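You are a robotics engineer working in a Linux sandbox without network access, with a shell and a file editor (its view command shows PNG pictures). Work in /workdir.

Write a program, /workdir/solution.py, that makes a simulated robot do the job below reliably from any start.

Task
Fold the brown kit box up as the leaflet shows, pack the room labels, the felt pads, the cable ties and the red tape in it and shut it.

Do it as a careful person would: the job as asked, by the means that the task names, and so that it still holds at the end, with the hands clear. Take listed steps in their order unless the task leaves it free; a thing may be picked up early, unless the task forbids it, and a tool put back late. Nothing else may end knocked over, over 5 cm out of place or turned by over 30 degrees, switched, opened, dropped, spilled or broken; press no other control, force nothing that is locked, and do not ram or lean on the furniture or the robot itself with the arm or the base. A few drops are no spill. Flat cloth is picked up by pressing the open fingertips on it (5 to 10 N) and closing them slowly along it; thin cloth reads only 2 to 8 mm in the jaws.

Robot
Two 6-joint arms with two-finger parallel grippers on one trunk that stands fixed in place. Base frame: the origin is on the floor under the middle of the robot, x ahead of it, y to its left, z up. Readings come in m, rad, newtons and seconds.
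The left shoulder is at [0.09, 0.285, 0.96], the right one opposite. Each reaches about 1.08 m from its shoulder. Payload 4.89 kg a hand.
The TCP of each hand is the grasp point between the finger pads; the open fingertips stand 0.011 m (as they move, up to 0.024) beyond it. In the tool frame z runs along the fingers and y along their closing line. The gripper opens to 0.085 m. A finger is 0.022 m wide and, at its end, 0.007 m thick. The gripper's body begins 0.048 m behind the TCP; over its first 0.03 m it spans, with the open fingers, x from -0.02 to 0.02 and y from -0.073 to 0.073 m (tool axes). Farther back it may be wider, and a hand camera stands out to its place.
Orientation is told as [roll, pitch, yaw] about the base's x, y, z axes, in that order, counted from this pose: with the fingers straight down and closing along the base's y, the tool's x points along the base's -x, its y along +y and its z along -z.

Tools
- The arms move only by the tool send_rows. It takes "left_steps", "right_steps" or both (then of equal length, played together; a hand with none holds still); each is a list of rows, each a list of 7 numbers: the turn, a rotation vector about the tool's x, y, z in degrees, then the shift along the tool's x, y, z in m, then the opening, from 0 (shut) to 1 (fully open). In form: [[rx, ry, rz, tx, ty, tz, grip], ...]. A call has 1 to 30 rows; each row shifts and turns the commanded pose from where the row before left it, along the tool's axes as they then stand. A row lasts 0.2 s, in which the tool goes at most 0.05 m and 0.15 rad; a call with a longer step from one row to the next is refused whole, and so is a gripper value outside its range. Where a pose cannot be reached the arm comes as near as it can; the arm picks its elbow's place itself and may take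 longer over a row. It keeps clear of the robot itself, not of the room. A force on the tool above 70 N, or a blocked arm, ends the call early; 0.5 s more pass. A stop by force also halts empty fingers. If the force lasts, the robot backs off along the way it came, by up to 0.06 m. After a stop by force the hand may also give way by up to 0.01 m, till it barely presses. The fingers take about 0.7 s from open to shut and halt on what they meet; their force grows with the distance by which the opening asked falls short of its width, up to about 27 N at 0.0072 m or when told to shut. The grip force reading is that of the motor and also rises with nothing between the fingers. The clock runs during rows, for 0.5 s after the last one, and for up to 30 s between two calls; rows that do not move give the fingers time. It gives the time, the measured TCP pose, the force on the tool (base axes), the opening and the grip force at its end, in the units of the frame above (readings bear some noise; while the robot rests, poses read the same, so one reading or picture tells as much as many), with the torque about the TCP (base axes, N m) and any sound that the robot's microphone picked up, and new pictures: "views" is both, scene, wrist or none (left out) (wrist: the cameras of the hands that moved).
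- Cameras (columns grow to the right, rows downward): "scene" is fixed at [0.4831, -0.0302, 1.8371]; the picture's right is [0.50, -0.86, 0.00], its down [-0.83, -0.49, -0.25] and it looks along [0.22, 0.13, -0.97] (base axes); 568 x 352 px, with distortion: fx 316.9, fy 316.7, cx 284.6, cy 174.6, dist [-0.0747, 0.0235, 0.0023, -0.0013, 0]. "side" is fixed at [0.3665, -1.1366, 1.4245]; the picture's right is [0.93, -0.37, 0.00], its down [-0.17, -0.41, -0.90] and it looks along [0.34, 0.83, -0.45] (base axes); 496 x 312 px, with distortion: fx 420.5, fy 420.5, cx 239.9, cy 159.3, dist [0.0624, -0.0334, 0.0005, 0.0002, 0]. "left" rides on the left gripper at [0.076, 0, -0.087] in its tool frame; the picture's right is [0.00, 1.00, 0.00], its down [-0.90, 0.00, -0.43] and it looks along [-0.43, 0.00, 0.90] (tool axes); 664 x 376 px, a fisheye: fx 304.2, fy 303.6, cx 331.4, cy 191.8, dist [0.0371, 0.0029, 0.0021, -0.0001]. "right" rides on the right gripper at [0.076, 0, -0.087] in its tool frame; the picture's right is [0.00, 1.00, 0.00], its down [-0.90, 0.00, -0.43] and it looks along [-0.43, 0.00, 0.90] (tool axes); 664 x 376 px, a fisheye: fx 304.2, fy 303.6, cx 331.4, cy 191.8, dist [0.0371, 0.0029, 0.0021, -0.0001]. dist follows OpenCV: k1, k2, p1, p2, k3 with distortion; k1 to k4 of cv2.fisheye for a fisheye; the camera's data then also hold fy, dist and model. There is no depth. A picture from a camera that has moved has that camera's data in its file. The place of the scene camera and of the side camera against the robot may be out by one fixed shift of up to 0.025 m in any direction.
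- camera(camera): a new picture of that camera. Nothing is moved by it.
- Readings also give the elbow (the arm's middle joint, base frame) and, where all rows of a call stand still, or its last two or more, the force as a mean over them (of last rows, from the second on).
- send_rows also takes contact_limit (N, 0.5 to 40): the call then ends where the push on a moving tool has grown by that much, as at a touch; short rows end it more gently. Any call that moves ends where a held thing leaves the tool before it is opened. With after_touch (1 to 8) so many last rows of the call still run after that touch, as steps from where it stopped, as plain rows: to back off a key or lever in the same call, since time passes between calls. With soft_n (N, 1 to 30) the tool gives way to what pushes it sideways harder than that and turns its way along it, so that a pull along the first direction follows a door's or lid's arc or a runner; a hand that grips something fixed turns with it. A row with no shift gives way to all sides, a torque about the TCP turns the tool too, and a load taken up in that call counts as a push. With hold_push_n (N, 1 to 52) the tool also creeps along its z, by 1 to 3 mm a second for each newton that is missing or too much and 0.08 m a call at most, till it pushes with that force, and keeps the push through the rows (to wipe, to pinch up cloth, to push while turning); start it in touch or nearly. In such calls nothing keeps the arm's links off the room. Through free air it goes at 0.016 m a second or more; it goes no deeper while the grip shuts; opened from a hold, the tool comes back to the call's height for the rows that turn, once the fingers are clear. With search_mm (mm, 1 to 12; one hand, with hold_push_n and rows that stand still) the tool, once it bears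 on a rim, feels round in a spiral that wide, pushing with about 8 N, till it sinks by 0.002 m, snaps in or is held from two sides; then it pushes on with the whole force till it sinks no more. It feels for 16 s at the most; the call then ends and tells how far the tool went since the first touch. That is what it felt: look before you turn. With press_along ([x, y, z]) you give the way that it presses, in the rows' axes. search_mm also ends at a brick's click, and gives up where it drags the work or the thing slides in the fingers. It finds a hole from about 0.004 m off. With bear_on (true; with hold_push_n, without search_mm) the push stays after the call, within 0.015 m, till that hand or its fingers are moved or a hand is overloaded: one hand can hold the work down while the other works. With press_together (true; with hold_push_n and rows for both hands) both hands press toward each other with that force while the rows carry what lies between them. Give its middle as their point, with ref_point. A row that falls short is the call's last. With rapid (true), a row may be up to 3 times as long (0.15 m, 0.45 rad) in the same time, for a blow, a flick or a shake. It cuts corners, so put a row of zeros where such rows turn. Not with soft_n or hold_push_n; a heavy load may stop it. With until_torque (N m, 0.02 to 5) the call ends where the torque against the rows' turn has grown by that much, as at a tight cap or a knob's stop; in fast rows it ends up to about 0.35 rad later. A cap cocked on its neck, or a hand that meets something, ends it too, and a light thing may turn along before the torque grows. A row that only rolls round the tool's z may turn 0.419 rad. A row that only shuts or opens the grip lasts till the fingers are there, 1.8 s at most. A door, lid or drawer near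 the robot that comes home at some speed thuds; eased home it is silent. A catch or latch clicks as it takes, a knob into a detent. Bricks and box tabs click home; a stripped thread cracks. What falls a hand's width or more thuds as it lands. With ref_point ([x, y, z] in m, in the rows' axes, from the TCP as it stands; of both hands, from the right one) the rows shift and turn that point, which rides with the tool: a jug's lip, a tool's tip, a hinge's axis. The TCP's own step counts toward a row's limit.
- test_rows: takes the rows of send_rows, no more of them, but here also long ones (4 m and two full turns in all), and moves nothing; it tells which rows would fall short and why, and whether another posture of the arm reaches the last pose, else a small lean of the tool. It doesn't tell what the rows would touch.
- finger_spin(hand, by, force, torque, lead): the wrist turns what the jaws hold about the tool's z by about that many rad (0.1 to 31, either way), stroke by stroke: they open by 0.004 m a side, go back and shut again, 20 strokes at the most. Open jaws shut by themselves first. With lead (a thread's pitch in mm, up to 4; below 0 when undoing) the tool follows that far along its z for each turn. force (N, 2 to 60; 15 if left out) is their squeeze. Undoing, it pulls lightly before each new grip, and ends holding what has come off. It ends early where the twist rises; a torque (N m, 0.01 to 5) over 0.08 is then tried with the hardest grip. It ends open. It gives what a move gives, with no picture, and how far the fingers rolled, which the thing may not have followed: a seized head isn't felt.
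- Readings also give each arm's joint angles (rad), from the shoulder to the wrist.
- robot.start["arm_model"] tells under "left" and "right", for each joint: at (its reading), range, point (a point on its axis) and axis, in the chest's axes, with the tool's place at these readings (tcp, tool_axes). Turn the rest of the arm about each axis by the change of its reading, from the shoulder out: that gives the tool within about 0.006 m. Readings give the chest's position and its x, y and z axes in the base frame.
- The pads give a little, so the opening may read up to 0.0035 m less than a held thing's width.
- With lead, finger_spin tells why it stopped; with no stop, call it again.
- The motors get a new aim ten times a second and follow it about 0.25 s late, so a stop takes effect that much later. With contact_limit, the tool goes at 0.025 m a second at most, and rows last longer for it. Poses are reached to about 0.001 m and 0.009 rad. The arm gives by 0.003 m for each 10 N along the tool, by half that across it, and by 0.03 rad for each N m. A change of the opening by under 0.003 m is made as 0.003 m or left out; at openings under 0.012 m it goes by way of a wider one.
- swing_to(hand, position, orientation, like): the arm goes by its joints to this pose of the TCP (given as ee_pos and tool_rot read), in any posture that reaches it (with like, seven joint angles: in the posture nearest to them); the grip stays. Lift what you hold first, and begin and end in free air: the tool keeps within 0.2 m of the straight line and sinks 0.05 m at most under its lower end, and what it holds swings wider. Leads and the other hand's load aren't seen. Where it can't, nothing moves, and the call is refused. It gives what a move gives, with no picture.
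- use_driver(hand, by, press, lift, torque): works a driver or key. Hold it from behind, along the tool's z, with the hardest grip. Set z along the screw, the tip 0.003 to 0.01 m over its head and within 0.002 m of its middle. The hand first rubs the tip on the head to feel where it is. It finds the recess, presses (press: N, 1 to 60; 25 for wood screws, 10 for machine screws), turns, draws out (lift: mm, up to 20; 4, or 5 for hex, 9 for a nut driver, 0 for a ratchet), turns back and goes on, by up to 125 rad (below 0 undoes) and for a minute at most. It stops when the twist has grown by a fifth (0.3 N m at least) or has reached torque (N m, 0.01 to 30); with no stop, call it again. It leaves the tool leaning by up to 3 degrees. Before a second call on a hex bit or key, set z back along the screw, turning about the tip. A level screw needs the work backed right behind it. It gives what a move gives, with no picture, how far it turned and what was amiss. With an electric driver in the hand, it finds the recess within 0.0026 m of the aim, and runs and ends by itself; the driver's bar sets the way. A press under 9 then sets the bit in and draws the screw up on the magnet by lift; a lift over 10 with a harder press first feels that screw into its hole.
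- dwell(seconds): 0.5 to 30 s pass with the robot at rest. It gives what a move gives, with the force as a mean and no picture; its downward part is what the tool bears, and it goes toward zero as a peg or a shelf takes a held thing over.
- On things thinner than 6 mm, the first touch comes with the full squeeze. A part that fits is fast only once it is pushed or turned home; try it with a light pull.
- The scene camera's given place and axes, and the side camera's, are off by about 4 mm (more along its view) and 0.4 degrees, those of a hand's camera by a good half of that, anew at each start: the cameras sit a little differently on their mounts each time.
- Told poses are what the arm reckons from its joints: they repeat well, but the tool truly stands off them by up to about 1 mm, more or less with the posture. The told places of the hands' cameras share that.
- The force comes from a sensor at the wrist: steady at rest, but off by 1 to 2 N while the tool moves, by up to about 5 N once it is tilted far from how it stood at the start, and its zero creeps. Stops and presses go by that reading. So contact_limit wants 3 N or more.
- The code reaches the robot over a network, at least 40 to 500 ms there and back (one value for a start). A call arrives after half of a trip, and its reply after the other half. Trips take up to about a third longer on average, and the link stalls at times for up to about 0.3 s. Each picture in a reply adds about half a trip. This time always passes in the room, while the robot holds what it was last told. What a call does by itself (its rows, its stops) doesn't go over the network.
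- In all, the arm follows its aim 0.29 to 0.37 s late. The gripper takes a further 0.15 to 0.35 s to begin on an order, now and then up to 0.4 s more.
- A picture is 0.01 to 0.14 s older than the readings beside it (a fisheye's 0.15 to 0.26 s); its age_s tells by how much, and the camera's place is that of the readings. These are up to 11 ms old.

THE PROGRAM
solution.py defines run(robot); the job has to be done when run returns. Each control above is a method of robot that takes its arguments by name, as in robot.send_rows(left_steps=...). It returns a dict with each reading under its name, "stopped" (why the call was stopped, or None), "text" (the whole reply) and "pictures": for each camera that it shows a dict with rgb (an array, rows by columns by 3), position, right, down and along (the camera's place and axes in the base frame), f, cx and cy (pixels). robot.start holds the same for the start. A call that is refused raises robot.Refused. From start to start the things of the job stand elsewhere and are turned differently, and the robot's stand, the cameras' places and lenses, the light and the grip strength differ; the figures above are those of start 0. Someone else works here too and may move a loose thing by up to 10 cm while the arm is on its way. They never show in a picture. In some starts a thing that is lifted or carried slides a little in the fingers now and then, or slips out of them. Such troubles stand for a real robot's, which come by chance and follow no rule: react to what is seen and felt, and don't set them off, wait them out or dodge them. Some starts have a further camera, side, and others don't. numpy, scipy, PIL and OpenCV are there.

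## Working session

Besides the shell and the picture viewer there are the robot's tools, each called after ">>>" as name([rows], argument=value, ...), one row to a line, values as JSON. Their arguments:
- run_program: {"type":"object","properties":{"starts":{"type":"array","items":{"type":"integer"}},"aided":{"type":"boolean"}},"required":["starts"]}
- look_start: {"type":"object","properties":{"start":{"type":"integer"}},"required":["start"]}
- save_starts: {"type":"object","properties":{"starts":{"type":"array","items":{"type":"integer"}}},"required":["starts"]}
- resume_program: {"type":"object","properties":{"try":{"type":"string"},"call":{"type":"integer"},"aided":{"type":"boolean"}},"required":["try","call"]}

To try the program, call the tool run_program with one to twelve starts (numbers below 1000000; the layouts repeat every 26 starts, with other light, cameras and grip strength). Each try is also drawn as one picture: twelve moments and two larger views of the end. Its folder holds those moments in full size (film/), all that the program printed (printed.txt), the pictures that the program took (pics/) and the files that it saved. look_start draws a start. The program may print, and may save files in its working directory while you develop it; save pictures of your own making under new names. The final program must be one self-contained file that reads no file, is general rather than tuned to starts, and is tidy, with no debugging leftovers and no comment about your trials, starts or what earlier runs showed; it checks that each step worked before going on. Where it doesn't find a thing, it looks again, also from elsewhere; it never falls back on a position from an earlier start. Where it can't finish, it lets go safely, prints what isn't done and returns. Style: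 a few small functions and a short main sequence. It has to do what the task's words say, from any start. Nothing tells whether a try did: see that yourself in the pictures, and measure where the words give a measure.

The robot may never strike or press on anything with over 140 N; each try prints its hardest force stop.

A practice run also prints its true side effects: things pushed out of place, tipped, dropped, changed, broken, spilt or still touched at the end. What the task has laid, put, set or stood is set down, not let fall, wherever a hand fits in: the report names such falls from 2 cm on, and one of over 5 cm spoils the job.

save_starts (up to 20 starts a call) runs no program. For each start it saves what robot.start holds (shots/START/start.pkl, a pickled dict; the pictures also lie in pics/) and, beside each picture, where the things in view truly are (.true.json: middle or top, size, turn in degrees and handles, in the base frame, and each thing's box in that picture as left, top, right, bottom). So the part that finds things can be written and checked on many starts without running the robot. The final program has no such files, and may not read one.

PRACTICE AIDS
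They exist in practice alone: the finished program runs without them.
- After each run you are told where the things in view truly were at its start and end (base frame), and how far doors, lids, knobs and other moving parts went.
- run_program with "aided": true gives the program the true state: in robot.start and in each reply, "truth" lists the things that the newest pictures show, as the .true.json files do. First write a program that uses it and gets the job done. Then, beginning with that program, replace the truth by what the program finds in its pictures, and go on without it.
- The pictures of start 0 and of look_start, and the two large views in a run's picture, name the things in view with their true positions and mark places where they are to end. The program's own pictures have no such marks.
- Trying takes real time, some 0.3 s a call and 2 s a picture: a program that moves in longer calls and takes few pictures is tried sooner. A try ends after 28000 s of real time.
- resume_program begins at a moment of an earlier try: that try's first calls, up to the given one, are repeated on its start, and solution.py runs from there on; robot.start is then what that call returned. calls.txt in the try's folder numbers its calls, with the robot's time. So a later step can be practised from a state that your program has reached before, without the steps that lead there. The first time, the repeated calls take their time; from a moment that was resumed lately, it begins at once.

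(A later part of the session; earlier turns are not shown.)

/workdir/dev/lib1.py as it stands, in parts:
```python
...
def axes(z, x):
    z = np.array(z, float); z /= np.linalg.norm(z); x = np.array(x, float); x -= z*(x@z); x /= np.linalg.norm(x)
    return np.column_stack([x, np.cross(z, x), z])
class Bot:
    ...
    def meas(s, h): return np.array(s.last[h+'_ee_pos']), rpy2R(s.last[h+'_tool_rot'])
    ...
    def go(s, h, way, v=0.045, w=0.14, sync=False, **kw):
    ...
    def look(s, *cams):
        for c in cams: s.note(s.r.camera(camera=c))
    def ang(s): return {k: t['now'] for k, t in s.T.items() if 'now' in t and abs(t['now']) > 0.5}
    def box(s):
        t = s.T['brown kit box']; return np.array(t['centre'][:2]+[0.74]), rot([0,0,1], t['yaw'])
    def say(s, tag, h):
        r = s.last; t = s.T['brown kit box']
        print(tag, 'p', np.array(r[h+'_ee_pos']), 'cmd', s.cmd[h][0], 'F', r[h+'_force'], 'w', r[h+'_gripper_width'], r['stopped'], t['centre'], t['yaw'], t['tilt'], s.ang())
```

>>> run_program(starts=[1,12,21], aided=true)

```text
start 1: the program ran to its end; ended at 57 s after 26 calls; force stops 0; side effects: sundries box is still touched; picture: runs/006_start1/film.png
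truly, at the start (base frame, m): brown kit box middle [0.831, 0.005, 0.741], turned 179.0 degrees; room labels middle [0.89, 0.394, 0.753], turned -89.0 degrees; brown kit box inside top [0.831, 0.004, 0.743], turned 179.0 degrees; felt pads middle [0.821, 0.341, 0.754], turned -97.0 degrees; cable ties middle [0.694, 0.386, 0.753], turned -90.0 degrees; red tape middle [0.762, 0.408, 0.753], turned -92.0 degrees; brown kit box right back ear middle [0.706, -0.106, 0.741], turned to 0.0 degrees (shut 90.0, open 0.0); brown kit box right side middle [0.707, 0.007, 0.741], turned to 0.0 degrees (shut 90.0, open 0.0); brown kit box right lid wing middle [0.715, -0.22, 0.741], turned to 0.0 degrees (shut 90.0, open 0.0); brown kit box right front ear middle [0.708, 0.119, 0.741], turned to -0.0 degrees (shut 90.0, open 0.0); brown kit box back wall middle [0.83, -0.109, 0.741], turned to -0.0 degrees (shut 90.0, open 0.0); brown kit box lid middle [0.828, -0.218, 0.741], turned to 0.0 degrees (shut 90.0, open 0.0); brown kit box front wall middle [0.832, 0.12, 0.741], turned to -0.0 degrees (shut 90.0, open 0.0); brown kit box lid flap middle [0.827, -0.322, 0.741], turned to 0.0 degrees (shut 90.0, open 0.0); brown kit box wall top middle [0.832, 0.151, 0.741], turned to -0.0 degrees (shut 90.0, open 0.0)
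truly, at the end (base frame, m): brown kit box middle [0.837, 0.002, 0.741], turned 179.0 degrees; room labels middle [0.89, 0.394, 0.753], turned -89.0 degrees; brown kit box inside top [0.837, 0.001, 0.743], turned 179.0 degrees; felt pads middle [0.821, 0.341, 0.754], turned -97.0 degrees; cable ties middle [0.694, 0.386, 0.753], turned -90.0 degrees; red tape middle [0.762, 0.408, 0.753], turned -92.0 degrees; brown kit box front wall middle [0.838, 0.117, 0.741], turned to 0.0 degrees (shut 90.0, open 0.0); brown kit box right side middle [0.712, 0.004, 0.742], turned to 0.3 degrees (shut 90.0, open 0.0); brown kit box right back ear middle [0.711, -0.109, 0.742], turned to 0.0 degrees (shut 90.0, open 0.0); brown kit box wall top middle [0.839, 0.147, 0.742], turned to -0.0 degrees (shut 90.0, open 0.0); brown kit box left side middle [0.961, 0.001, 0.742], turned to 0.0 degrees (shut 90.0, open 0.0); brown kit box inner wall middle [0.839, 0.178, 0.742], turned to -0.0 degrees (shut 90.0, open 0.0); brown kit box left front ear middle [0.962, 0.113, 0.742], turned to 0.0 degrees (shut 90.0, open 0.0); brown kit box right front ear middle [0.714, 0.117, 0.742], turned to 0.0 degrees (shut 90.0, open 0.0); brown kit box back wall middle [0.835, -0.112, 0.741], turned to 0.0 degrees (shut 90.0, open 0.0); brown kit box right lid wing middle [0.72, -0.223, 0.742], turned to 0.0 degrees (shut 90.0, open 0.0)
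truly, parts that move: brown kit box right back ear turns from 90 (shut) to 0 (open) degrees: 0 at the start, 0 to 0 on the way, 0 at the end; brown kit box right side turns from 90 (shut) to 0 (open) degrees: 0 at the start, 0 to 4 on the way, 0.3 at the end; brown kit box right lid wing turns from 90 (shut) to 0 (open) degrees: 0 at the start, 0 to 0 on the way, 0 at the end; brown kit box right front ear turns from 90 (shut) to 0 (open) degrees: -0 at the start, -0 to -0 on the way, 0 at the end; brown kit box back wall turns from 90 (shut) to 0 (open) degrees: -0 at the start, -0 to -0 on the way, 0 at the end; brown kit box lid turns from 90 (shut) to 0 (open) degrees: 0 at the start, 0 to 0 on the way, 0 at the end; brown kit box front wall turns from 90 (shut) to 0 (open) degrees: -0 at the start, -0 to -0 on the way, 0 at the end; brown kit box lid flap turns from 90 (shut) to 0 (open) degrees: 0 at the start, 0 to 0 on the way, 0 at the end
.6704 -0.0436  0.7635] F [-1.0, 0.1, 1.5] w 0.0 None [0.835, 0.003, 0.741] 179.0 0 {}
in p [ 0.6713 -0.0438  0.764 ] cmd [ 0.6714 -0.0436  0.7635] F [-0.7, 0.3, 2.0] w 0.0 None [0.835, 0.003, 0.741] 179.0 0 {}
in p [ 0.6723 -0.0439  0.7639] cmd [ 0.6724 -0.0437  0.7635] F [-1.0, 0.4, 1.9] w 0.0 None [0.835, 0.003, 0.741] 179.0 0 {}
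in p [ 0.6732 -0.0438  0.7642] cmd [ 0.6734 -0.0437  0.7635] F [-0.9, 0.3, 1.4] w 0.0 None [0.835, 0.003, 0.741] 179.0 0 {}
in p [ 0.6744 -0.0441  0.764 ] cmd [ 0.6744 -0.0437  0.7635] F [-0.9, 0.4, 1.9] w 0.0 None [0.835, 0.003, 0.741] 179.0 0 {}
in p [ 0.6755 -0.0438  0.7641] cmd [ 0.6754 -0.0437  0.7635] F [-0.9, 0.1, 1.7] w 0.0 None [0.835, 0.003, 0.741] 179.0 0 {}
in p [ 0.6768 -0.0438  0.7639] cmd [ 0.6764 -0.0437  0.7635] F [-1.0, 0.3, 1.5] w 0.0 None [0.835, 0.003, 0.741] 179.0 0 {}
in p [ 0.6773 -0.0439  0.7639] cmd [ 0.6774 -0.0437  0.7635] F [-1.2, 0.0, 1.4] w 0.0 None [0.835, 0.003, 0.741] 179.0 0 {}
in p [ 0.6776 -0.0439  0.7639] cmd [ 0.6784 -0.0438  0.7635] F [-3.2, -0.3, 2.1] w 0.0 None [0.835, 0.003, 0.741] 179.0 0 {}
in p [ 0.6782 -0.0443  0.764 ] cmd [ 0.6794 -0.0438  0.7635] F [-5.7, -1.1, 2.6] w 0.0 None [0.836, 0.003, 0.741] 179.0 0 {}
a3 p [ 0.6785 -0.0441  0.7657] cmd [ 0.6795 -0.0438  0.7664] F [-4.0, -2.1, -0.8] w 0.0 None [0.836, 0.003, 0.741] 179.0 0 {'right side': 1.6}
a6 p [ 0.6789 -0.0441  0.7678] cmd [ 0.6797 -0.0438  0.7693] F [-4.3, -2.1, -1.9] w 0.0 None [0.836, 0.003, 0.741] 179.0 0 {'right side': 4.0}
a10 p [ 0.6807 -0.0437  0.7724] cmd [ 0.6802 -0.0438  0.7731] F [-0.3, -0.2, 0.0] w 0.0 None [0.836, 0.003, 0.741] 179.0 0 {}
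a15 p [ 0.682  -0.0436  0.7766] cmd [ 0.6813 -0.0438  0.7779] F [-0.3, -0.2, 0.0] w 0.0 None [0.836, 0.003, 0.741] 179.0 0 {}
a20 p [ 0.6833 -0.0441  0.7817] cmd [ 0.6827 -0.0438  0.7825] F [0.5, 0.2, 0.3] w 0.0 None [0.836, 0.003, 0.741] 179.0 0 {}
a30 p [ 0.6872 -0.0442  0.7903] cmd [ 0.6868 -0.0439  0.7913] F [-0.1, -0.1, -0.1] w 0.0 None [0.836, 0.003, 0.741] 179.0 0 {}
a45 p [ 0.6964 -0.0443  0.8022] cmd [ 0.6957 -0.0441  0.8027] F [0.5, 0.2, -0.4] w 0.0 None [0.836, 0.002, 0.741] 179.0 0 {}
a60 p [ 0.7077 -0.0445  0.8106] cmd [ 0.7071 -0.0443  0.8116] F [0.5, 0.2, -0.4] w 0.0 None [0.836, 0.002, 0.741] 179.0 0 {}
free p [ 0.6779 -0.0439  0.8113] cmd [ 0.6771 -0.0437  0.8116] F [-0.7, -0.3, -0.1] w 0.0 None [0.836, 0.002, 0.741] 179.0 0 {}
later p [ 0.6779 -0.0439  0.8113] cmd [ 0.6771 -0.0437  0.8116] F [-0.7, -0.3, -0.1] w 0.0 None [0.837, 0.002, 0.741] 179.0 0 {}

start 12: the program ran to its end; ended at 48 s after 20 calls; force stops 0; side effects: sundries box is still touched; picture: runs/006_start12/film.png
truly, at the start (base frame, m): brown kit box middle [0.803, 0.038, 0.741], turned 179.0 degrees; room labels middle [0.792, 0.481, 0.753], turned 1.0 degrees; brown kit box inside top [0.803, 0.036, 0.743], turned 179.0 degrees; felt pads middle [0.844, 0.412, 0.754], turned -7.0 degrees; cable ties middle [0.799, 0.285, 0.753], turned 0.0 degrees; red tape middle [0.776, 0.353, 0.753], turned -2.0 degrees; brown kit box right side middle [0.679, 0.041, 0.741], turned to 0.0 degrees (shut 90.0, open 0.0); brown kit box right back ear middle [0.676, -0.072, 0.741], turned to 0.0 degrees (shut 90.0, open 0.0); brown kit box right front ear middle [0.681, 0.153, 0.741], turned to -0.0 degrees (shut 90.0, open 0.0); brown kit box right lid wing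 middle [0.684, -0.186, 0.741], turned to 0.0 degrees (shut 90.0, open 0.0); brown kit box back wall middle [0.8, -0.076, 0.741], turned to -0.0 degrees (shut 90.0, open 0.0); brown kit box lid middle [0.798, -0.185, 0.741], turned to 0.0 degrees (shut 90.0, open 0.0); brown kit box front wall middle [0.805, 0.152, 0.741], turned to -0.0 degrees (shut 90.0, open 0.0); brown kit box wall top middle [0.806, 0.183, 0.741], turned to -0.0 degrees (shut 90.0, open 0.0); brown kit box inner wall middle [0.807, 0.213, 0.741], turned to -0.0 degrees (shut 90.0, open 0.0)
truly, at the end (base frame, m): brown kit box middle [0.807, 0.035, 0.741], turned 179.0 degrees; room labels middle [0.792, 0.481, 0.753], turned 1.0 degrees; brown kit box inside top [0.807, 0.034, 0.743], turned 179.0 degrees; felt pads middle [0.844, 0.412, 0.754], turned -7.0 degrees; cable ties middle [0.799, 0.285, 0.753], turned 0.0 degrees; red tape middle [0.776, 0.353, 0.753], turned -2.0 degrees; brown kit box front wall middle [0.81, 0.15, 0.741], turned to 0.0 degrees (shut 90.0, open 0.0); brown kit box right side middle [0.683, 0.038, 0.742], turned to 0.0 degrees (shut 90.0, open 0.0); brown kit box right back ear middle [0.68, -0.074, 0.742], turned to 0.0 degrees (shut 90.0, open 0.0); brown kit box wall top middle [0.811, 0.18, 0.742], turned to -0.0 degrees (shut 90.0, open 0.0); brown kit box left side middle [0.931, 0.032, 0.742], turned to 0.1 degrees (shut 90.0, open 0.0); brown kit box inner wall middle [0.812, 0.211, 0.742], turned to -0.0 degrees (shut 90.0, open 0.0); brown kit box left front ear middle [0.934, 0.145, 0.742], turned to 0.0 degrees (shut 90.0, open 0.0); brown kit box right front ear middle [0.686, 0.151, 0.742], turned to 0.0 degrees (shut 90.0, open 0.0); brown kit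 box back wall middle [0.804, -0.079, 0.741], turned to 0.0 degrees (shut 90.0, open 0.0); brown kit box right lid wing middle [0.688, -0.189, 0.742], turned to 0.0 degrees (shut 90.0, open 0.0)
truly, parts that move: brown kit box right side turns from 90 (shut) to 0 (open) degrees: 0 at the start, 0 to 0 on the way, 0 at the end; brown kit box right back ear turns from 90 (shut) to 0 (open) degrees: 0 at the start, 0 to 0 on the way, 0 at the end; brown kit box right front ear turns from 90 (shut) to 0 (open) degrees: -0 at the start, -0 to -0 on the way, 0 at the end; brown kit box right lid wing turns from 90 (shut) to 0 (open) degrees: 0 at the start, 0 to 0 on the way, 0 at the end; brown kit box back wall turns from 90 (shut) to 0 (open) degrees: -0 at the start, -0 to -0 on the way, 0 at the end; brown kit box lid turns from 90 (shut) to 0 (open) degrees: 0 at the start, 0 to 0 on the way, 0 at the end; brown kit box front wall turns from 90 (shut) to 0 (open) degrees: -0 at the start, -0 to -0 on the way, 0 at the end; brown kit box wall top turns from 90 (shut) to 0 (open) degrees: -0 at the start, -0 to -0 on the way, -0 at the end
bear p [0.8064 0.0758 0.7684] cmd [0.8064 0.0758 0.7684] F [-6.9, 4.1, 21.8] w 0.0 None [0.806, 0.036, 0.741] 179.0 0 {}
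touch p [ 0.6372 -0.0111  0.7543] cmd [ 0.6372 -0.0111  0.754 ] F [-0.2, -0.6, -0.2] w 0.0 None [0.806, 0.036, 0.741] 179.0 0 {}
in p [ 0.6377 -0.011   0.7539] cmd [ 0.6382 -0.0111  0.7535] F [-0.2, -0.1, 0.1] w 0.0 None [0.806, 0.036, 0.741] 179.0 0 {}
in p [ 0.6388 -0.0111  0.7537] cmd [ 0.6392 -0.0111  0.7535] F [-2.0, -0.8, -0.5] w 0.0 None [0.806, 0.036, 0.741] 179.0 0 {}
in p [ 0.6389 -0.0111  0.7538] cmd [ 0.6402 -0.0111  0.7535] F [-5.5, -0.2, -0.3] w 0.0 None [0.806, 0.036, 0.741] 179.0 0 {}
in p [ 0.6389 -0.0111  0.7539] cmd [ 0.6412 -0.0111  0.7535] F [-8.0, -1.8, 0.7] w 0.0 None [0.806, 0.036, 0.741] 179.0 0 {}
a3 p [ 0.6389 -0.011   0.7542] cmd [ 0.6412 -0.0111  0.7564] F [-6.8, -0.6, -2.7] w 0.0 None [0.806, 0.036, 0.741] 179.0 0 {}
a6 p [ 0.639  -0.0108  0.7574] cmd [ 0.6415 -0.0111  0.7593] F [-6.8, -0.1, -3.7] w 0.0 None [0.807, 0.036, 0.741] 179.0 0 {}
a10 p [ 0.6388 -0.0114  0.761 ] cmd [ 0.642  -0.0111  0.7631] F [-7.1, 0.6, -3.6] w 0.0 None [0.807, 0.036, 0.741] 179.0 0 {}
a15 p [ 0.6427 -0.0117  0.7682] cmd [ 0.643  -0.0112  0.7679] F [-0.1, -0.4, -0.4] w 0.0 None [0.807, 0.036, 0.741] 179.0 0 {}
a20 p [ 0.6443 -0.0115  0.7726] cmd [ 0.6445 -0.0112  0.7725] F [-0.6, -0.3, -0.1] w 0.0 None [0.807, 0.036, 0.741] 179.0 0 {}
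a30 p [ 0.6482 -0.0118  0.7818] cmd [ 0.6486 -0.0113  0.7813] F [-0.5, -0.1, -0.3] w 0.0 None [0.807, 0.036, 0.741] 179.0 0 {}
a45 p [ 0.6573 -0.0115  0.7933] cmd [ 0.6574 -0.0114  0.7927] F [-0.2, -0.5, -0.4] w 0.0 None [0.807, 0.036, 0.741] 179.0 0 {}
a60 p [ 0.6687 -0.0113  0.8017] cmd [ 0.6689 -0.0116  0.8016] F [-0.7, -0.5, -0.2] w 0.0 None [0.807, 0.035, 0.741] 179.0 0 {}
free p [ 0.6389 -0.0115  0.8019] cmd [ 0.6389 -0.0111  0.8016] F [0.2, 0.0, 0.4] w 0.0 None [0.807, 0.035, 0.741] 179.0 0 {}
later p [ 0.6389 -0.0115  0.8019] cmd [ 0.6389 -0.0111  0.8016] F [0.2, 0.0, 0.4] w 0.0 None [0.807, 0.035, 0.741] 179.0 0 {}

start 21: the program ran to its end; ended at 60 s after 26 calls; force stops 0; side effects: sundries box is still touched; picture: runs/006_start21/film.png
truly, at the start (base frame, m): brown kit box middle [0.765, 0.047, 0.741], turned 180.0 degrees; room labels middle [0.913, 0.394, 0.753], turned -79.0 degrees; brown kit box inside top [0.765, 0.045, 0.743], turned 180.0 degrees; felt pads middle [0.855, 0.33, 0.754], turned -87.0 degrees; cable ties middle [0.722, 0.352, 0.753], turned -80.0 degrees; red tape middle [0.785, 0.386, 0.753], turned -82.0 degrees; brown kit box right back ear middle [0.641, -0.066, 0.741], turned to 0.0 degrees (shut 90.0, open 0.0); brown kit box right lid wing middle [0.652, -0.18, 0.741], turned to 0.0 degrees (shut 90.0, open 0.0); brown kit box right side middle [0.641, 0.047, 0.741], turned to -0.0 degrees (shut 90.0, open 0.0); brown kit box back wall middle [0.765, -0.067, 0.741], turned to -0.0 degrees (shut 90.0, open 0.0); brown kit box lid middle [0.765, -0.176, 0.741], turned to 0.0 degrees (shut 90.0, open 0.0); brown kit box right front ear middle [0.641, 0.159, 0.741], turned to -0.0 degrees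 (shut 90.0, open 0.0); brown kit box lid flap middle [0.765, -0.281, 0.741], turned to 0.0 degrees (shut 90.0, open 0.0); brown kit box front wall middle [0.765, 0.161, 0.741], turned to -0.0 degrees (shut 90.0, open 0.0); brown kit box left back ear middle [0.889, -0.066, 0.741], turned to 0.0 degrees (shut 90.0, open 0.0)
truly, at the end (base frame, m): brown kit box middle [0.771, 0.044, 0.741], turned -180.0 degrees; room labels middle [0.913, 0.394, 0.753], turned -79.0 degrees; brown kit box inside top [0.771, 0.042, 0.743], turned -180.0 degrees; felt pads middle [0.855, 0.33, 0.754], turned -87.0 degrees; cable ties middle [0.722, 0.352, 0.753], turned -80.0 degrees; red tape middle [0.785, 0.386, 0.753], turned -82.0 degrees; brown kit box right side middle [0.65, 0.043, 0.754], turned to 26.9 degrees (shut 90.0, open 0.0); brown kit box right back ear middle [0.651, -0.069, 0.754], turned to 0.0 degrees (shut 90.0, open 0.0); brown kit box front wall middle [0.77, 0.158, 0.742], turned to 0.0 degrees (shut 90.0, open 0.0); brown kit box wall top middle [0.77, 0.189, 0.742], turned to -0.0 degrees (shut 90.0, open 0.0); brown kit box left side middle [0.895, 0.045, 0.742], turned to 0.1 degrees (shut 90.0, open 0.0); brown kit box inner wall middle [0.77, 0.219, 0.742], turned to -0.0 degrees (shut 90.0, open 0.0); brown kit box right front ear middle [0.649, 0.156, 0.754], turned to 0.0 degrees (shut 90.0, open 0.0); brown kit box back wall middle [0.772, -0.07, 0.741], turned to 0.0 degrees (shut 90.0, open 0.0); brown kit box left front ear middle [0.894, 0.157, 0.742], turned to 0.0 degrees (shut 90.0, open 0.0); brown kit box right lid wing middle [0.659, -0.184, 0.742], turned to 0.0 degrees (shut 90.0, open 0.0)
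truly, parts that move: brown kit box right back ear turns from 90 (shut) to 0 (open) degrees: 0 at the start, 0 to 0 on the way, 0 at the end; brown kit box right lid wing turns from 90 (shut) to 0 (open) degrees: 0 at the start, 0 to 0 on the way, 0 at the end; brown kit box right side turns from 90 (shut) to 0 (open) degrees: -0 at the start, -0 to 57.7 on the way, 26.9 at the end; brown kit box back wall turns from 90 (shut) to 0 (open) degrees: -0 at the start, -0 to -0 on the way, 0 at the end; brown kit box lid turns from 90 (shut) to 0 (open) degrees: 0 at the start, 0 to 0 on the way, 0 at the end; brown kit box right front ear turns from 90 (shut) to 0 (open) degrees: -0 at the start, -0 to -0 on the way, 0 at the end; brown kit box lid flap turns from 90 (shut) to 0 (open) degrees: 0 at the start, 0 to 0 on the way, 0 at the end; brown kit box front wall turns from 90 (shut) to 0 (open) degrees: -0 at the start, -0 to -0 on the way, 0 at the end
{}
in p [ 0.6533 -0.0047  0.7476] cmd [ 0.654  -0.005   0.7475] F [-0.6, 0.3, 0.1] w 0.0851 None [0.769, 0.045, 0.741] 180.0 0 {}
in p [ 0.6539 -0.0052  0.7483] cmd [ 0.655  -0.005   0.7475] F [-0.8, 0.1, 0.4] w 0.0851 None [0.769, 0.045, 0.741] 180.0 0 {}
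in p [ 0.6554 -0.0046  0.7477] cmd [ 0.656  -0.005   0.7475] F [-0.5, -0.1, 0.0] w 0.0851 None [0.769, 0.045, 0.741] 180.0 0 {}
in p [ 0.6561 -0.005   0.7482] cmd [ 0.657  -0.005   0.7475] F [-0.2, 0.3, 0.6] w 0.0851 None [0.769, 0.045, 0.741] 180.0 0 {}
in p [ 0.657  -0.0043  0.7481] cmd [ 0.658  -0.005   0.7475] F [-0.3, 0.4, 0.0] w 0.0851 None [0.769, 0.045, 0.741] 180.0 0 {}
in p [ 0.6585 -0.0046  0.7482] cmd [ 0.659  -0.005   0.7475] F [-0.1, -0.1, 0.2] w 0.0851 None [0.769, 0.045, 0.741] 180.0 0 {}
in p [ 0.6591 -0.0054  0.7487] cmd [ 0.66   -0.005   0.7475] F [-0.4, -0.3, 0.4] w 0.0851 None [0.769, 0.045, 0.741] 180.0 0 {}
in p [ 0.6597 -0.0047  0.7484] cmd [ 0.661  -0.005   0.7475] F [-1.2, -0.3, -0.1] w 0.0851 None [0.769, 0.045, 0.741] 180.0 0 {}
a3 p [ 0.6602 -0.005   0.7506] cmd [ 0.6611 -0.005   0.7504] F [-2.7, 0.9, -1.2] w 0.0851 None [0.769, 0.045, 0.741] 180.0 0 {'right side': 2.4}
a6 p [ 0.6604 -0.0051  0.7541] cmd [ 0.6613 -0.005   0.7533] F [-2.0, -1.4, -2.0] w 0.0851 None [0.769, 0.045, 0.741] 180.0 0 {'right side': 5.8}
a10 p [ 0.6607 -0.0047  0.758 ] cmd [ 0.6618 -0.005   0.7571] F [-2.9, -1.1, -1.9] w 0.0851 None [0.769, 0.045, 0.741] -180.0 0 {'right side': 8.6}
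a15 p [ 0.6615 -0.0051  0.7621] cmd [ 0.6629 -0.005   0.7619] F [-3.0, -0.1, -2.4] w 0.0851 None [0.77, 0.044, 0.741] -180.0 0 {'right side': 12.1}
a20 p [ 0.6627 -0.0051  0.7658] cmd [ 0.6643 -0.005   0.7665] F [-4.5, -2.2, -3.5] w 0.0851 None [0.77, 0.044, 0.741] -180.0 0 {'right side': 15.4}
a30 p [ 0.6663 -0.0055  0.7751] cmd [ 0.6684 -0.005   0.7752] F [-5.8, -2.0, -2.3] w 0.0851 None [0.77, 0.044, 0.741] -180.0 0 {'right side': 25.7}
a45 p [ 0.6753 -0.0054  0.7882] cmd [ 0.6773 -0.005   0.7867] F [-8.1, -3.2, 0.6] w 0.0856 None [0.771, 0.044, 0.741] -180.0 0 {'right side': 42.1}
a60 p [ 0.6867 -0.0053  0.7973] cmd [ 0.6887 -0.005   0.7956] F [-5.4, -0.9, 1.5] w 0.0856 None [0.771, 0.044, 0.741] -180.0 0 {'right side': 57.7}
free p [ 0.6592 -0.0048  0.7962] cmd [ 0.6587 -0.005   0.7956] F [-0.3, 0.1, 0.1] w 0.0851 None [0.771, 0.044, 0.741] -180.0 0 {'right side': 26.9}
later p [ 0.6592 -0.0048  0.7962] cmd [ 0.6587 -0.005   0.7956] F [-0.3, 0.1, 0.1] w 0.0851 None [0.771, 0.044, 0.741] -180.0 0 {'right side': 26.9}
```

```bash
cd /workdir/runs; for d in $(ls -d * | tail -3); do echo $d; cut -c1-260 $d/printed.txt | sed 's/stopped in row.*got/STOP/'; done
```

```text
006_start1
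bear p [0.8361 0.0425 0.7688] cmd [0.8361 0.0425 0.7688] F [-6.7, 5.4, 23.3] w 0.0 None [0.835, 0.003, 0.741] 179.0 0 {}
touch p [ 0.6694 -0.0436  0.764 ] cmd [ 0.6694 -0.0436  0.764 ] F [0.9, 0.2, 1.8] w 0.0 STOP [0.835, 0.
in p [ 0.6703 -0.0437  0.7641] cmd [ 0.6704 -0.0436  0.7635] F [-1.0, 0.1, 1.5] w 0.0 None [0.835, 0.003, 0.741] 179.0 0 {}
in p [ 0.6713 -0.0438  0.764 ] cmd [ 0.6714 -0.0436  0.7635] F [-0.7, 0.3, 2.0] w 0.0 None [0.835, 0.003, 0.741] 179.0 0 {}
in p [ 0.6723 -0.0439  0.7639] cmd [ 0.6724 -0.0437  0.7635] F [-1.0, 0.4, 1.9] w 0.0 None [0.835, 0.003, 0.741] 179.0 0 {}
in p [ 0.6732 -0.0438  0.7642] cmd [ 0.6734 -0.0437  0.7635] F [-0.9, 0.3, 1.4] w 0.0 None [0.835, 0.003, 0.741] 179.0 0 {}
in p [ 0.6744 -0.0441  0.764 ] cmd [ 0.6744 -0.0437  0.7635] F [-0.9, 0.4, 1.9] w 0.0 None [0.835, 0.003, 0.741] 179.0 0 {}
in p [ 0.6755 -0.0438  0.7641] cmd [ 0.6754 -0.0437  0.7635] F [-0.9, 0.1, 1.7] w 0.0 None [0.835, 0.003, 0.741] 179.0 0 {}
in p [ 0.6768 -0.0438  0.7639] cmd [ 0.6764 -0.0437  0.7635] F [-1.0, 0.3, 1.5] w 0.0 None [0.835, 0.003, 0.741] 179.0 0 {}
in p [ 0.6773 -0.0439  0.7639] cmd [ 0.6774 -0.0437  0.7635] F [-1.2, 0.0, 1.4] w 0.0 None [0.835, 0.003, 0.741] 179.0 0 {}
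in p [ 0.6776 -0.0439  0.7639] cmd [ 0.6784 -0.0438  0.7635] F [-3.2, -0.3, 2.1] w 0.0 None [0.835, 0.003, 0.741] 179.0 0 {}
in p [ 0.6782 -0.0443  0.764 ] cmd [ 0.6794 -0.0438  0.7635] F [-5.7, -1.1, 2.6] w 0.0 None [0.836, 0.003, 0.741] 179.0 0 {}
a3 p [ 0.6785 -0.0441  0.7657] cmd [ 0.6795 -0.0438  0.7664] F [-4.0, -2.1, -0.8] w 0.0 None [0.836, 0.003, 0.741] 179.0 0 {'right side': 1.6}
a6 p [ 0.6789 -0.0441  0.7678] cmd [ 0.6797 -0.0438  0.7693] F [-4.3, -2.1, -1.9] w 0.0 None [0.836, 0.003, 0.741] 179.0 0 {'right side': 4.0}
a10 p [ 0.6807 -0.0437  0.7724] cmd [ 0.6802 -0.0438  0.7731] F [-0.3, -0.2, 0.0] w 0.0 None [0.836, 0.003, 0.741] 179.0 0 {}
a15 p [ 0.682  -0.0436  0.7766] cmd [ 0.6813 -0.0438  0.7779] F [-0.3, -0.2, 0.0] w 0.0 None [0.836, 0.003, 0.741] 179.0 0 {}
a20 p [ 0.6833 -0.0441  0.7817] cmd [ 0.6827 -0.0438  0.7825] F [0.5, 0.2, 0.3] w 0.0 None [0.836, 0.003, 0.741] 179.0 0 {}
a30 p [ 0.6872 -0.0442  0.7903] cmd [ 0.6868 -0.0439  0.7913] F [-0.1, -0.1, -0.1] w 0.0 None [0.836, 0.003, 0.741] 179.0 0 {}
a45 p [ 0.6964 -0.0443  0.8022] cmd [ 0.6957 -0.0441  0.8027] F [0.5, 0.2, -0.4] w 0.0 None [0.836, 0.002, 0.741] 179.0 0 {}
a60 p [ 0.7077 -0.0445  0.8106] cmd [ 0.7071 -0.0443  0.8116] F [0.5, 0.2, -0.4] w 0.0 None [0.836, 0.002, 0.741] 179.0 0 {}
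free p [ 0.6779 -0.0439  0.8113] cmd [ 0.6771 -0.0437  0.8116] F [-0.7, -0.3, -0.1] w 0.0 None [0.836, 0.002, 0.741] 179.0 0 {}
later p [ 0.6779 -0.0439  0.8113] cmd [ 0.6771 -0.0437  0.8116] F [-0.7, -0.3, -0.1] w 0.0 None [0.837, 0.002, 0.741] 179.0 0 {}
006_start12
bear p [0.8064 0.0758 0.7684] cmd [0.8064 0.0758 0.7684] F [-6.9, 4.1, 21.8] w 0.0 None [0.806, 0.036, 0.741] 179.0 0 {}
touch p [ 0.6372 -0.0111  0.7543] cmd [ 0.6372 -0.0111  0.754 ] F [-0.2, -0.6, -0.2] w 0.0 None [0.806, 0.036, 0.741] 179.0 0 {}
in p [ 0.6377 -0.011   0.7539] cmd [ 0.6382 -0.0111  0.7535] F [-0.2, -0.1, 0.1] w 0.0 None [0.806, 0.036, 0.741] 179.0 0 {}
in p [ 0.6388 -0.0111  0.7537] cmd [ 0.6392 -0.0111  0.7535] F [-2.0, -0.8, -0.5] w 0.0 None [0.806, 0.036, 0.741] 179.0 0 {}
in p [ 0.6389 -0.0111  0.7538] cmd [ 0.6402 -0.0111  0.7535] F [-5.5, -0.2, -0.3] w 0.0 None [0.806, 0.036, 0.741] 179.0 0 {}
in p [ 0.6389 -0.0111  0.7539] cmd [ 0.6412 -0.0111  0.7535] F [-8.0, -1.8, 0.7] w 0.0 None [0.806, 0.036, 0.741] 179.0 0 {}
a3 p [ 0.6389 -0.011   0.7542] cmd [ 0.6412 -0.0111  0.7564] F [-6.8, -0.6, -2.7] w 0.0 None [0.806, 0.036, 0.741] 179.0 0 {}
a6 p [ 0.639  -0.0108  0.7574] cmd [ 0.6415 -0.0111  0.7593] F [-6.8, -0.1, -3.7] w 0.0 None [0.807, 0.036, 0.741] 179.0 0 {}
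a10 p [ 0.6388 -0.0114  0.761 ] cmd [ 0.642  -0.0111  0.7631] F [-7.1, 0.6, -3.6] w 0.0 None [0.807, 0.036, 0.741] 179.0 0 {}
a15 p [ 0.6427 -0.0117  0.7682] cmd [ 0.643  -0.0112  0.7679] F [-0.1, -0.4, -0.4] w 0.0 None [0.807, 0.036, 0.741] 179.0 0 {}
a20 p [ 0.6443 -0.0115  0.7726] cmd [ 0.6445 -0.0112  0.7725] F [-0.6, -0.3, -0.1] w 0.0 None [0.807, 0.036, 0.741] 179.0 0 {}
a30 p [ 0.6482 -0.0118  0.7818] cmd [ 0.6486 -0.0113  0.7813] F [-0.5, -0.1, -0.3] w 0.0 None [0.807, 0.036, 0.741] 179.0 0 {}
a45 p [ 0.6573 -0.0115  0.7933] cmd [ 0.6574 -0.0114  0.7927] F [-0.2, -0.5, -0.4] w 0.0 None [0.807, 0.036, 0.741] 179.0 0 {}
a60 p [ 0.6687 -0.0113  0.8017] cmd [ 0.6689 -0.0116  0.8016] F [-0.7, -0.5, -0.2] w 0.0 None [0.807, 0.035, 0.741] 179.0 0 {}
free p [ 0.6389 -0.0115  0.8019] cmd [ 0.6389 -0.0111  0.8016] F [0.2, 0.0, 0.4] w 0.0 None [0.807, 0.035, 0.741] 179.0 0 {}
later p [ 0.6389 -0.0115  0.8019] cmd [ 0.6389 -0.0111  0.8016] F [0.2, 0.0, 0.4] w 0.0 None [0.807, 0.035, 0.741] 179.0 0 {}
006_start21
bear p [0.7678 0.0851 0.7688] cmd [0.7678 0.0851 0.7688] F [-7.7, 5.7, 23.3] w 0.0 None [0.768, 0.045, 0.741] 180.0 0 {}
touch p [ 0.6503 -0.0047  0.7482] cmd [ 0.651 -0.005  0.748] F [-0.4, -0.4, 0.4] w 0.0851 None [0.768, 0.045, 0.741] 180.0 0 {}
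in p [ 0.6511 -0.0052  0.7477] cmd [ 0.652  -0.005   0.7475] F [-0.9, -0.1, 0.0] w 0.0851 None [0.769, 0.045, 0.741] 180.0 0 {}
in p [ 0.6519 -0.0044  0.7477] cmd [ 0.653  -0.005   0.7475] F [-0.3, 0.1, 0.0] w 0.0851 None [0.769, 0.045, 0.741] 180.0 0 {}
in p [ 0.6533 -0.0047  0.7476] cmd [ 0.654  -0.005   0.7475] F [-0.6, 0.3, 0.1] w 0.0851 None [0.769, 0.045, 0.741] 180.0 0 {}
in p [ 0.6539 -0.0052  0.7483] cmd [ 0.655  -0.005   0.7475] F [-0.8, 0.1, 0.4] w 0.0851 None [0.769, 0.045, 0.741] 180.0 0 {}
in p [ 0.6554 -0.0046  0.7477] cmd [ 0.656  -0.005   0.7475] F [-0.5, -0.1, 0.0] w 0.0851 None [0.769, 0.045, 0.741] 180.0 0 {}
in p [ 0.6561 -0.005   0.7482] cmd [ 0.657  -0.005   0.7475] F [-0.2, 0.3, 0.6] w 0.0851 None [0.769, 0.045, 0.741] 180.0 0 {}
in p [ 0.657  -0.0043  0.7481] cmd [ 0.658  -0.005   0.7475] F [-0.3, 0.4, 0.0] w 0.0851 None [0.769, 0.045, 0.741] 180.0 0 {}
in p [ 0.6585 -0.0046  0.7482] cmd [ 0.659  -0.005   0.7475] F [-0.1, -0.1, 0.2] w 0.0851 None [0.769, 0.045, 0.741] 180.0 0 {}
in p [ 0.6591 -0.0054  0.7487] cmd [ 0.66   -0.005   0.7475] F [-0.4, -0.3, 0.4] w 0.0851 None [0.769, 0.045, 0.741] 180.0 0 {}
in p [ 0.6597 -0.0047  0.7484] cmd [ 0.661  -0.005   0.7475] F [-1.2, -0.3, -0.1] w 0.0851 None [0.769, 0.045, 0.741] 180.0 0 {}
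a3 p [ 0.6602 -0.005   0.7506] cmd [ 0.6611 -0.005   0.7504] F [-2.7, 0.9, -1.2] w 0.0851 None [0.769, 0.045, 0.741] 180.0 0 {'right side': 2.4}
a6 p [ 0.6604 -0.0051  0.7541] cmd [ 0.6613 -0.005   0.7533] F [-2.0, -1.4, -2.0] w 0.0851 None [0.769, 0.045, 0.741] 180.0 0 {'right side': 5.8}
a10 p [ 0.6607 -0.0047  0.758 ] cmd [ 0.6618 -0.005   0.7571] F [-2.9, -1.1, -1.9] w 0.0851 None [0.769, 0.045, 0.741] -180.0 0 {'right side': 8.6}
a15 p [ 0.6615 -0.0051  0.7621] cmd [ 0.6629 -0.005   0.7619] F [-3.0, -0.1, -2.4] w 0.0851 None [0.77, 0.044, 0.741] -180.0 0 {'right side': 12.1}
a20 p [ 0.6627 -0.0051  0.7658] cmd [ 0.6643 -0.005   0.7665] F [-4.5, -2.2, -3.5] w 0.0851 None [0.77, 0.044, 0.741] -180.0 0 {'right side': 15.4}
a30 p [ 0.6663 -0.0055  0.7751] cmd [ 0.6684 -0.005   0.7752] F [-5.8, -2.0, -2.3] w 0.0851 None [0.77, 0.044, 0.741] -180.0 0 {'right side': 25.7}
a45 p [ 0.6753 -0.0054  0.7882] cmd [ 0.6773 -0.005   0.7867] F [-8.1, -3.2, 0.6] w 0.0856 None [0.771, 0.044, 0.741] -180.0 0 {'right side': 42.1}
a60 p [ 0.6867 -0.0053  0.7973] cmd [ 0.6887 -0.005   0.7956] F [-5.4, -0.9, 1.5] w 0.0856 None [0.771, 0.044, 0.741] -180.0 0 {'right side': 57.7}
free p [ 0.6592 -0.0048  0.7962] cmd [ 0.6587 -0.005   0.7956] F [-0.3, 0.1, 0.1] w 0.0851 None [0.771, 0.044, 0.741] -180.0 0 {'right side': 26.9}
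later p [ 0.6592 -0.0048  0.7962] cmd [ 0.6587 -0.005   0.7956] F [-0.3, 0.1, 0.1] w 0.0851 None [0.771, 0.044, 0.741] -180.0 0 {'right side': 26.9}
```

```bash
cd /workdir/dev; python3 - <<'EOF'
s=open('lib1.py').read()
i=s.index("    def say(")
s=s[:i]+'''    def say(s, tag, h):
        r = s.last; t = s.T['brown kit box']
        log(tag, 't%.0f' % r['clock'], 'err', np.round((np.array(r[h+'_ee_pos'])-s.cmd[h][0])*1000,1), 'F', r[h+'_force'], 'w', r[h+'_gripper_width'], 'STOP' if r['stopped'] else '', t['centre'], t['yaw'], t['tilt'], s.ang(), extra(r))
def extra(r):
    return [l for l in r['text'].split('\\n') if not l.startswith(('clock','left_','right_','chest','left joints','right joints','stopped in row'))and l.strip()][:3] or ''
def log(*a):
    with open('log.txt','a') as f: print(*a, file=f)
'''
open('lib1.py','w').write(s)
EOF
cat > e2.py <<'EOF'
def run(robot):
    b = Bot(robot); o, B = b.box()
    W = lambda x,y,z: o + B @ np.array([x,y,z])/1000
    RL = axes([0.3,-0.3,-1], [-1,1,0])
    b.go('left', [(W(-20,-60,120), RL, 0.0), (W(-20,-60,40), None, None)])
    r = b.go('left', [(W(-20,-60,15), None, None)], v=0.003, contact_limit=4)
    b.go('left', [(b.cmd['left'][0]-[0,0,0.005], None, None)], v=0.002, views='scene'); b.say('press', 'left')
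    b.go('left', [(b.cmd['left'][0]+[-0.01,0,0], None, None)], v=0.002, views='scene'); b.say('drag', 'left')
    b.go('left', [(b.cmd['left'][0]+[-0.02,0,0], None, None)], v=0.004, views='scene'); b.say('drag', 'left')
    b.go('left', [(b.cmd['left'][0]+[0.002,0,0], None, None)], v=0.004, views='scene'); b.say('drag', 'left')
    o, B = b.box()
    RR = axes(B @ [-0.1,0,-1], B @ [0,1,0])
    sg = np.sign(RR[:,1] @ B[:,0])
    tip = lambda x,y,z: W(x,y,z) - RR @ [0, sg*0.0426, 0.011]
    b.go('right', [(tip(158,50,100), RR, 1), (tip(158,50,6), None, None)])
    r = b.go('right', [(tip(158,50,-2), None, None)], v=0.002, contact_limit=4); b.say('touch', 'right')
    r = b.go('right', [(tip(158,50,0.3), None, None),(tip(151,50,0.3), None, None)], v=0.002); b.say('edge', 'right')
    pt = lambda a, r, n=0: tip(96.5+r*np.cos(np.radians(a))+n*np.sin(np.radians(a)), 50, 1.5+r*np.sin(np.radians(a))-n*np.cos(np.radians(a)))
    b.go('right', [(pt(a,54.5)-[0,0,0.0015],None,None) for a in range(3,61,3)], views='scene'); b.say('a60', 'right')
    def fold(a0, a, hold=0):
        b.go('right', [(pt(a0,45,1.5),None,None)]+[(pt(x,45,1.5),None,None) for x in range(a0,a+1,5)]+[(None,None,None)]*3, v=0.01, views='scene'); b.say(f'a{a}', 'right')
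        if hold:
            b.last = robot.dwell(seconds=hold); b.look('scene'); b.say('held', 'right')
        b.go('right', [(pt(x,45,1.5),None,None) for x in range(a,a-51,-10)]+[(None,None,None)]*2, v=0.01, views='wrist'); b.say('free', 'right')
    b.go('right', [(tip(160,50,35),None,None)], v=0.01)
    fold(45,90); fold(45,90); fold(45,90,30); fold(45,110); fold(60,125); fold(75,140); fold(90,155)
    b.last = robot.dwell(seconds=30); b.look('scene'); b.say('later', 'right')
EOF
cat lib1.py e2.py > ../solution.py
```

```text
(no output)
```

>>> run_program(starts=[1], aided=true)

```text
start 1: the program ran to its end; ended at 136 s after 29 calls; force stops 0; side effects: sundries box is still touched; picture: runs/007_start1/film.png
truly, at the start (base frame, m): brown kit box middle [0.831, 0.005, 0.741], turned 179.0 degrees; room labels middle [0.89, 0.394, 0.753], turned -89.0 degrees; brown kit box inside top [0.831, 0.004, 0.743], turned 179.0 degrees; felt pads middle [0.821, 0.341, 0.754], turned -97.0 degrees; cable ties middle [0.694, 0.386, 0.753], turned -90.0 degrees; red tape middle [0.762, 0.408, 0.753], turned -92.0 degrees; brown kit box right back ear middle [0.706, -0.106, 0.741], turned to 0.0 degrees (shut 90.0, open 0.0); brown kit box right side middle [0.707, 0.007, 0.741], turned to 0.0 degrees (shut 90.0, open 0.0); brown kit box right lid wing middle [0.715, -0.22, 0.741], turned to 0.0 degrees (shut 90.0, open 0.0); brown kit box right front ear middle [0.708, 0.119, 0.741], turned to -0.0 degrees (shut 90.0, open 0.0); brown kit box back wall middle [0.83, -0.109, 0.741], turned to -0.0 degrees (shut 90.0, open 0.0); brown kit box lid middle [0.828, -0.218, 0.741], turned to 0.0 degrees (shut 90.0, open 0.0); brown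 kit box front wall middle [0.832, 0.12, 0.741], turned to -0.0 degrees (shut 90.0, open 0.0); brown kit box lid flap middle [0.827, -0.322, 0.741], turned to 0.0 degrees (shut 90.0, open 0.0); brown kit box wall top middle [0.832, 0.151, 0.741], turned to -0.0 degrees (shut 90.0, open 0.0)
truly, at the end (base frame, m): brown kit box middle [0.815, 0.004, 0.741], turned -179.0 degrees; room labels middle [0.89, 0.394, 0.753], turned -89.0 degrees; brown kit box inside top [0.815, 0.003, 0.743], turned -179.0 degrees; felt pads middle [0.821, 0.341, 0.754], turned -97.0 degrees; cable ties middle [0.694, 0.386, 0.753], turned -90.0 degrees; red tape middle [0.762, 0.408, 0.753], turned -92.0 degrees; brown kit box front wall middle [0.813, 0.119, 0.741], turned to 0.0 degrees (shut 90.0, open 0.0); brown kit box wall top middle [0.812, 0.15, 0.742], turned to -0.0 degrees (shut 90.0, open 0.0); brown kit box back wall middle [0.816, -0.11, 0.741], turned to 0.0 degrees (shut 90.0, open 0.0); brown kit box right side middle [0.69, 0.002, 0.742], turned to 0.1 degrees (shut 90.0, open 0.0); brown kit box right back ear middle [0.692, -0.11, 0.742], turned to 0.0 degrees (shut 90.0, open 0.0); brown kit box inner wall middle [0.812, 0.18, 0.742], turned to -0.0 degrees (shut 90.0, open 0.0); brown kit box left front ear middle [0.937, 0.119, 0.742], turned to 0.0 degrees (shut 90.0, open 0.0); brown kit box left side middle [0.939, 0.006, 0.742], turned to 0.0 degrees (shut 90.0, open 0.0); brown kit box right front ear middle [0.689, 0.115, 0.742], turned to 0.0 degrees (shut 90.0, open 0.0); brown kit box lid middle [0.818, -0.219, 0.741], turned to -0.0 degrees (shut 90.0, open 0.0)
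truly, parts that move: brown kit box right back ear turns from 90 (shut) to 0 (open) degrees: 0 at the start, 0 to 0 on the way, 0 at the end; brown kit box right side turns from 90 (shut) to 0 (open) degrees: 0 at the start, 0 to 0.1 on the way, 0.1 at the end; brown kit box right lid wing turns from 90 (shut) to 0 (open) degrees: 0 at the start, 0 to 0.1 on the way, 0.1 at the end; brown kit box right front ear turns from 90 (shut) to 0 (open) degrees: -0 at the start, -0 to -0 on the way, 0 at the end; brown kit box back wall turns from 90 (shut) to 0 (open) degrees: -0 at the start, -0 to -0 on the way, 0 at the end; brown kit box lid turns from 90 (shut) to 0 (open) degrees: 0 at the start, 0 to 0 on the way, -0 at the end; brown kit box front wall turns from 90 (shut) to 0 (open) degrees: -0 at the start, -0 to -0 on the way, 0 at the end; brown kit box lid flap turns from 90 (shut) to 0 (open) degrees: 0 at the start, 0 to 0 on the way, 0 at the end
```

```bash
cd /workdir/runs; for d in $(ls -d * | tail -1); do echo $d; ls $d; cat $d/log.txt; done
```

```text
007_start1
calls.txt
film
film.png
log.txt
pics
printed.txt
solution.py
press t7 err [-0.1  0.   4.7] F [-1.2, 0.6, 8.4] w 0.0  [0.831, 0.005, 0.741] 179.0 0 {} 
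drag t9 err [1.7 0.6 4.9] F [4.5, 0.4, 7.5] w 0.0  [0.827, 0.005, 0.741] 180.0 0 {} 
drag t12 err [1.  0.5 4.9] F [3.2, 1.3, 8.8] w 0.0  [0.814, 0.005, 0.741] -179.0 0 {} 
drag t13 err [-0.9  0.5  4.8] F [-3.0, 1.7, 9.2] w 0.0  [0.814, 0.005, 0.741] -179.0 0 {} 
touch t18 err [-0.4  0.7  2.1] F [0.2, -0.7, 3.7] w 0.0856  [0.814, 0.005, 0.741] -179.0 0 {} 
edge t20 err [-0.4  0.7  0.4] F [-0.3, 0.1, 0.3] w 0.0851  [0.814, 0.005, 0.741] -179.0 0 {} 
a60 t25 err [-0.6  0.7  0.2] F [0.3, -0.5, -0.3] w 0.0851  [0.814, 0.005, 0.741] -179.0 0 {} 
a90 t31 err [-1.3  0.5  1.1] F [-0.4, -0.4, -0.4] w 0.0851  [0.814, 0.005, 0.741] -179.0 0 {} 
free t34 err [-1.1  0.4  0.7] F [0.8, -0.2, 0.0] w 0.0851  [0.814, 0.005, 0.741] -179.0 0 {} 
a90 t37 err [-0.8  0.8  0.5] F [0.4, -0.1, 0.2] w 0.0851  [0.814, 0.005, 0.741] -179.0 0 {} 
free t40 err [-0.8  0.5  1.1] F [0.6, -0.5, -0.2] w 0.0851  [0.814, 0.004, 0.741] -179.0 0 {} 
a90 t44 err [-0.5  1.1  0.4] F [0.0, -0.8, 0.0] w 0.0851  [0.814, 0.004, 0.741] -179.0 0 {} 
held t74 err [-0.5  1.1  0.4] F [-0.1, -0.7, 0.2] w 0.0851  [0.814, 0.004, 0.741] -179.0 0 {} 
free t77 err [-0.   0.6  0.8] F [0.1, -0.3, 0.3] w 0.0851  [0.814, 0.004, 0.741] -179.0 0 {} 
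a110 t82 err [-1.   0.8  0.8] F [-0.4, -0.7, -0.1] w 0.0851  [0.814, 0.004, 0.741] -179.0 0 {} 
free t84 err [-0.4 -0.   1.4] F [0.4, -0.5, 0.2] w 0.0851  [0.814, 0.004, 0.741] -179.0 0 {} 
a125 t89 err [-0.3  0.1  1.3] F [-0.2, 0.3, -0.1] w 0.0851  [0.814, 0.004, 0.741] -179.0 0 {} 
free t91 err [-0.4  0.5  1.3] F [0.4, -0.7, 0.0] w 0.0851  [0.815, 0.004, 0.741] -179.0 0 {} 
a140 t96 err [-0.3  1.   1.3] F [-0.4, -0.6, 0.0] w 0.0851  [0.815, 0.004, 0.741] -179.0 0 {} 
free t98 err [-0.2  0.8  1.3] F [-0.4, 0.0, 0.3] w 0.0851  [0.815, 0.004, 0.741] -179.0 0 {} 
a155 t103 err [-0.   0.9  1.7] F [-0.1, -0.7, 0.7] w 0.0851  [0.815, 0.004, 0.741] -179.0 0 {} 
free t105 err [-0.1  0.3  1.7] F [0.0, -0.2, 0.5] w 0.0851  [0.815, 0.004, 0.741] -179.0 0 {} 
later t136 err [-0.2  0.3  1.6] F [0.1, -0.3, 0.3] w 0.0851  [0.815, 0.004, 0.741] -179.0 0 {} 
```

```bash
cd /workdir/dev; python3 - <<'EOF'
s=open('e2.py').read()
s=s.replace("""    b.go('left', [(b.cmd['left'][0]+[-0.01,0,0], None, None)], v=0.002, views='scene'); b.say('drag', 'left')
    b.go('left', [(b.cmd['left'][0]+[-0.02,0,0], None, None)], v=0.004, views='scene'); b.say('drag', 'left')
    b.go('left', [(b.cmd['left'][0]+[0.002,0,0], None, None)], v=0.004, views='scene'); b.say('drag', 'left')
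""","").replace("[0,0,0.005]","[0,0,0.012]")
s=s.replace("""    r = b.go('right', [(tip(158,50,0.3), None, None),(tip(151,50,0.3), None, None)], v=0.002); b.say('edge', 'right')
""","""    log('z', (b.meas('right')[0]-tip(158,50,0))@B)
    r = b.go('right', [(tip(158,50,0.0), None, None),(tip(155,50,0.0), None, None)], v=0.002); b.say('near', 'right')
    r = b.go('right', [(tip(144,50,0.0), None, None)], v=0.001, contact_limit=3); b.say('edge', 'right')
    d = (b.meas('right')[0]-tip(151.5,50,0))@B; log('edge', d)
    o = o + B @ [d[0],0,0]
""")
open('e2.py','w').write(s)
EOF
cat lib1.py e2.py > ../solution.py
```

```text
(no output)
```

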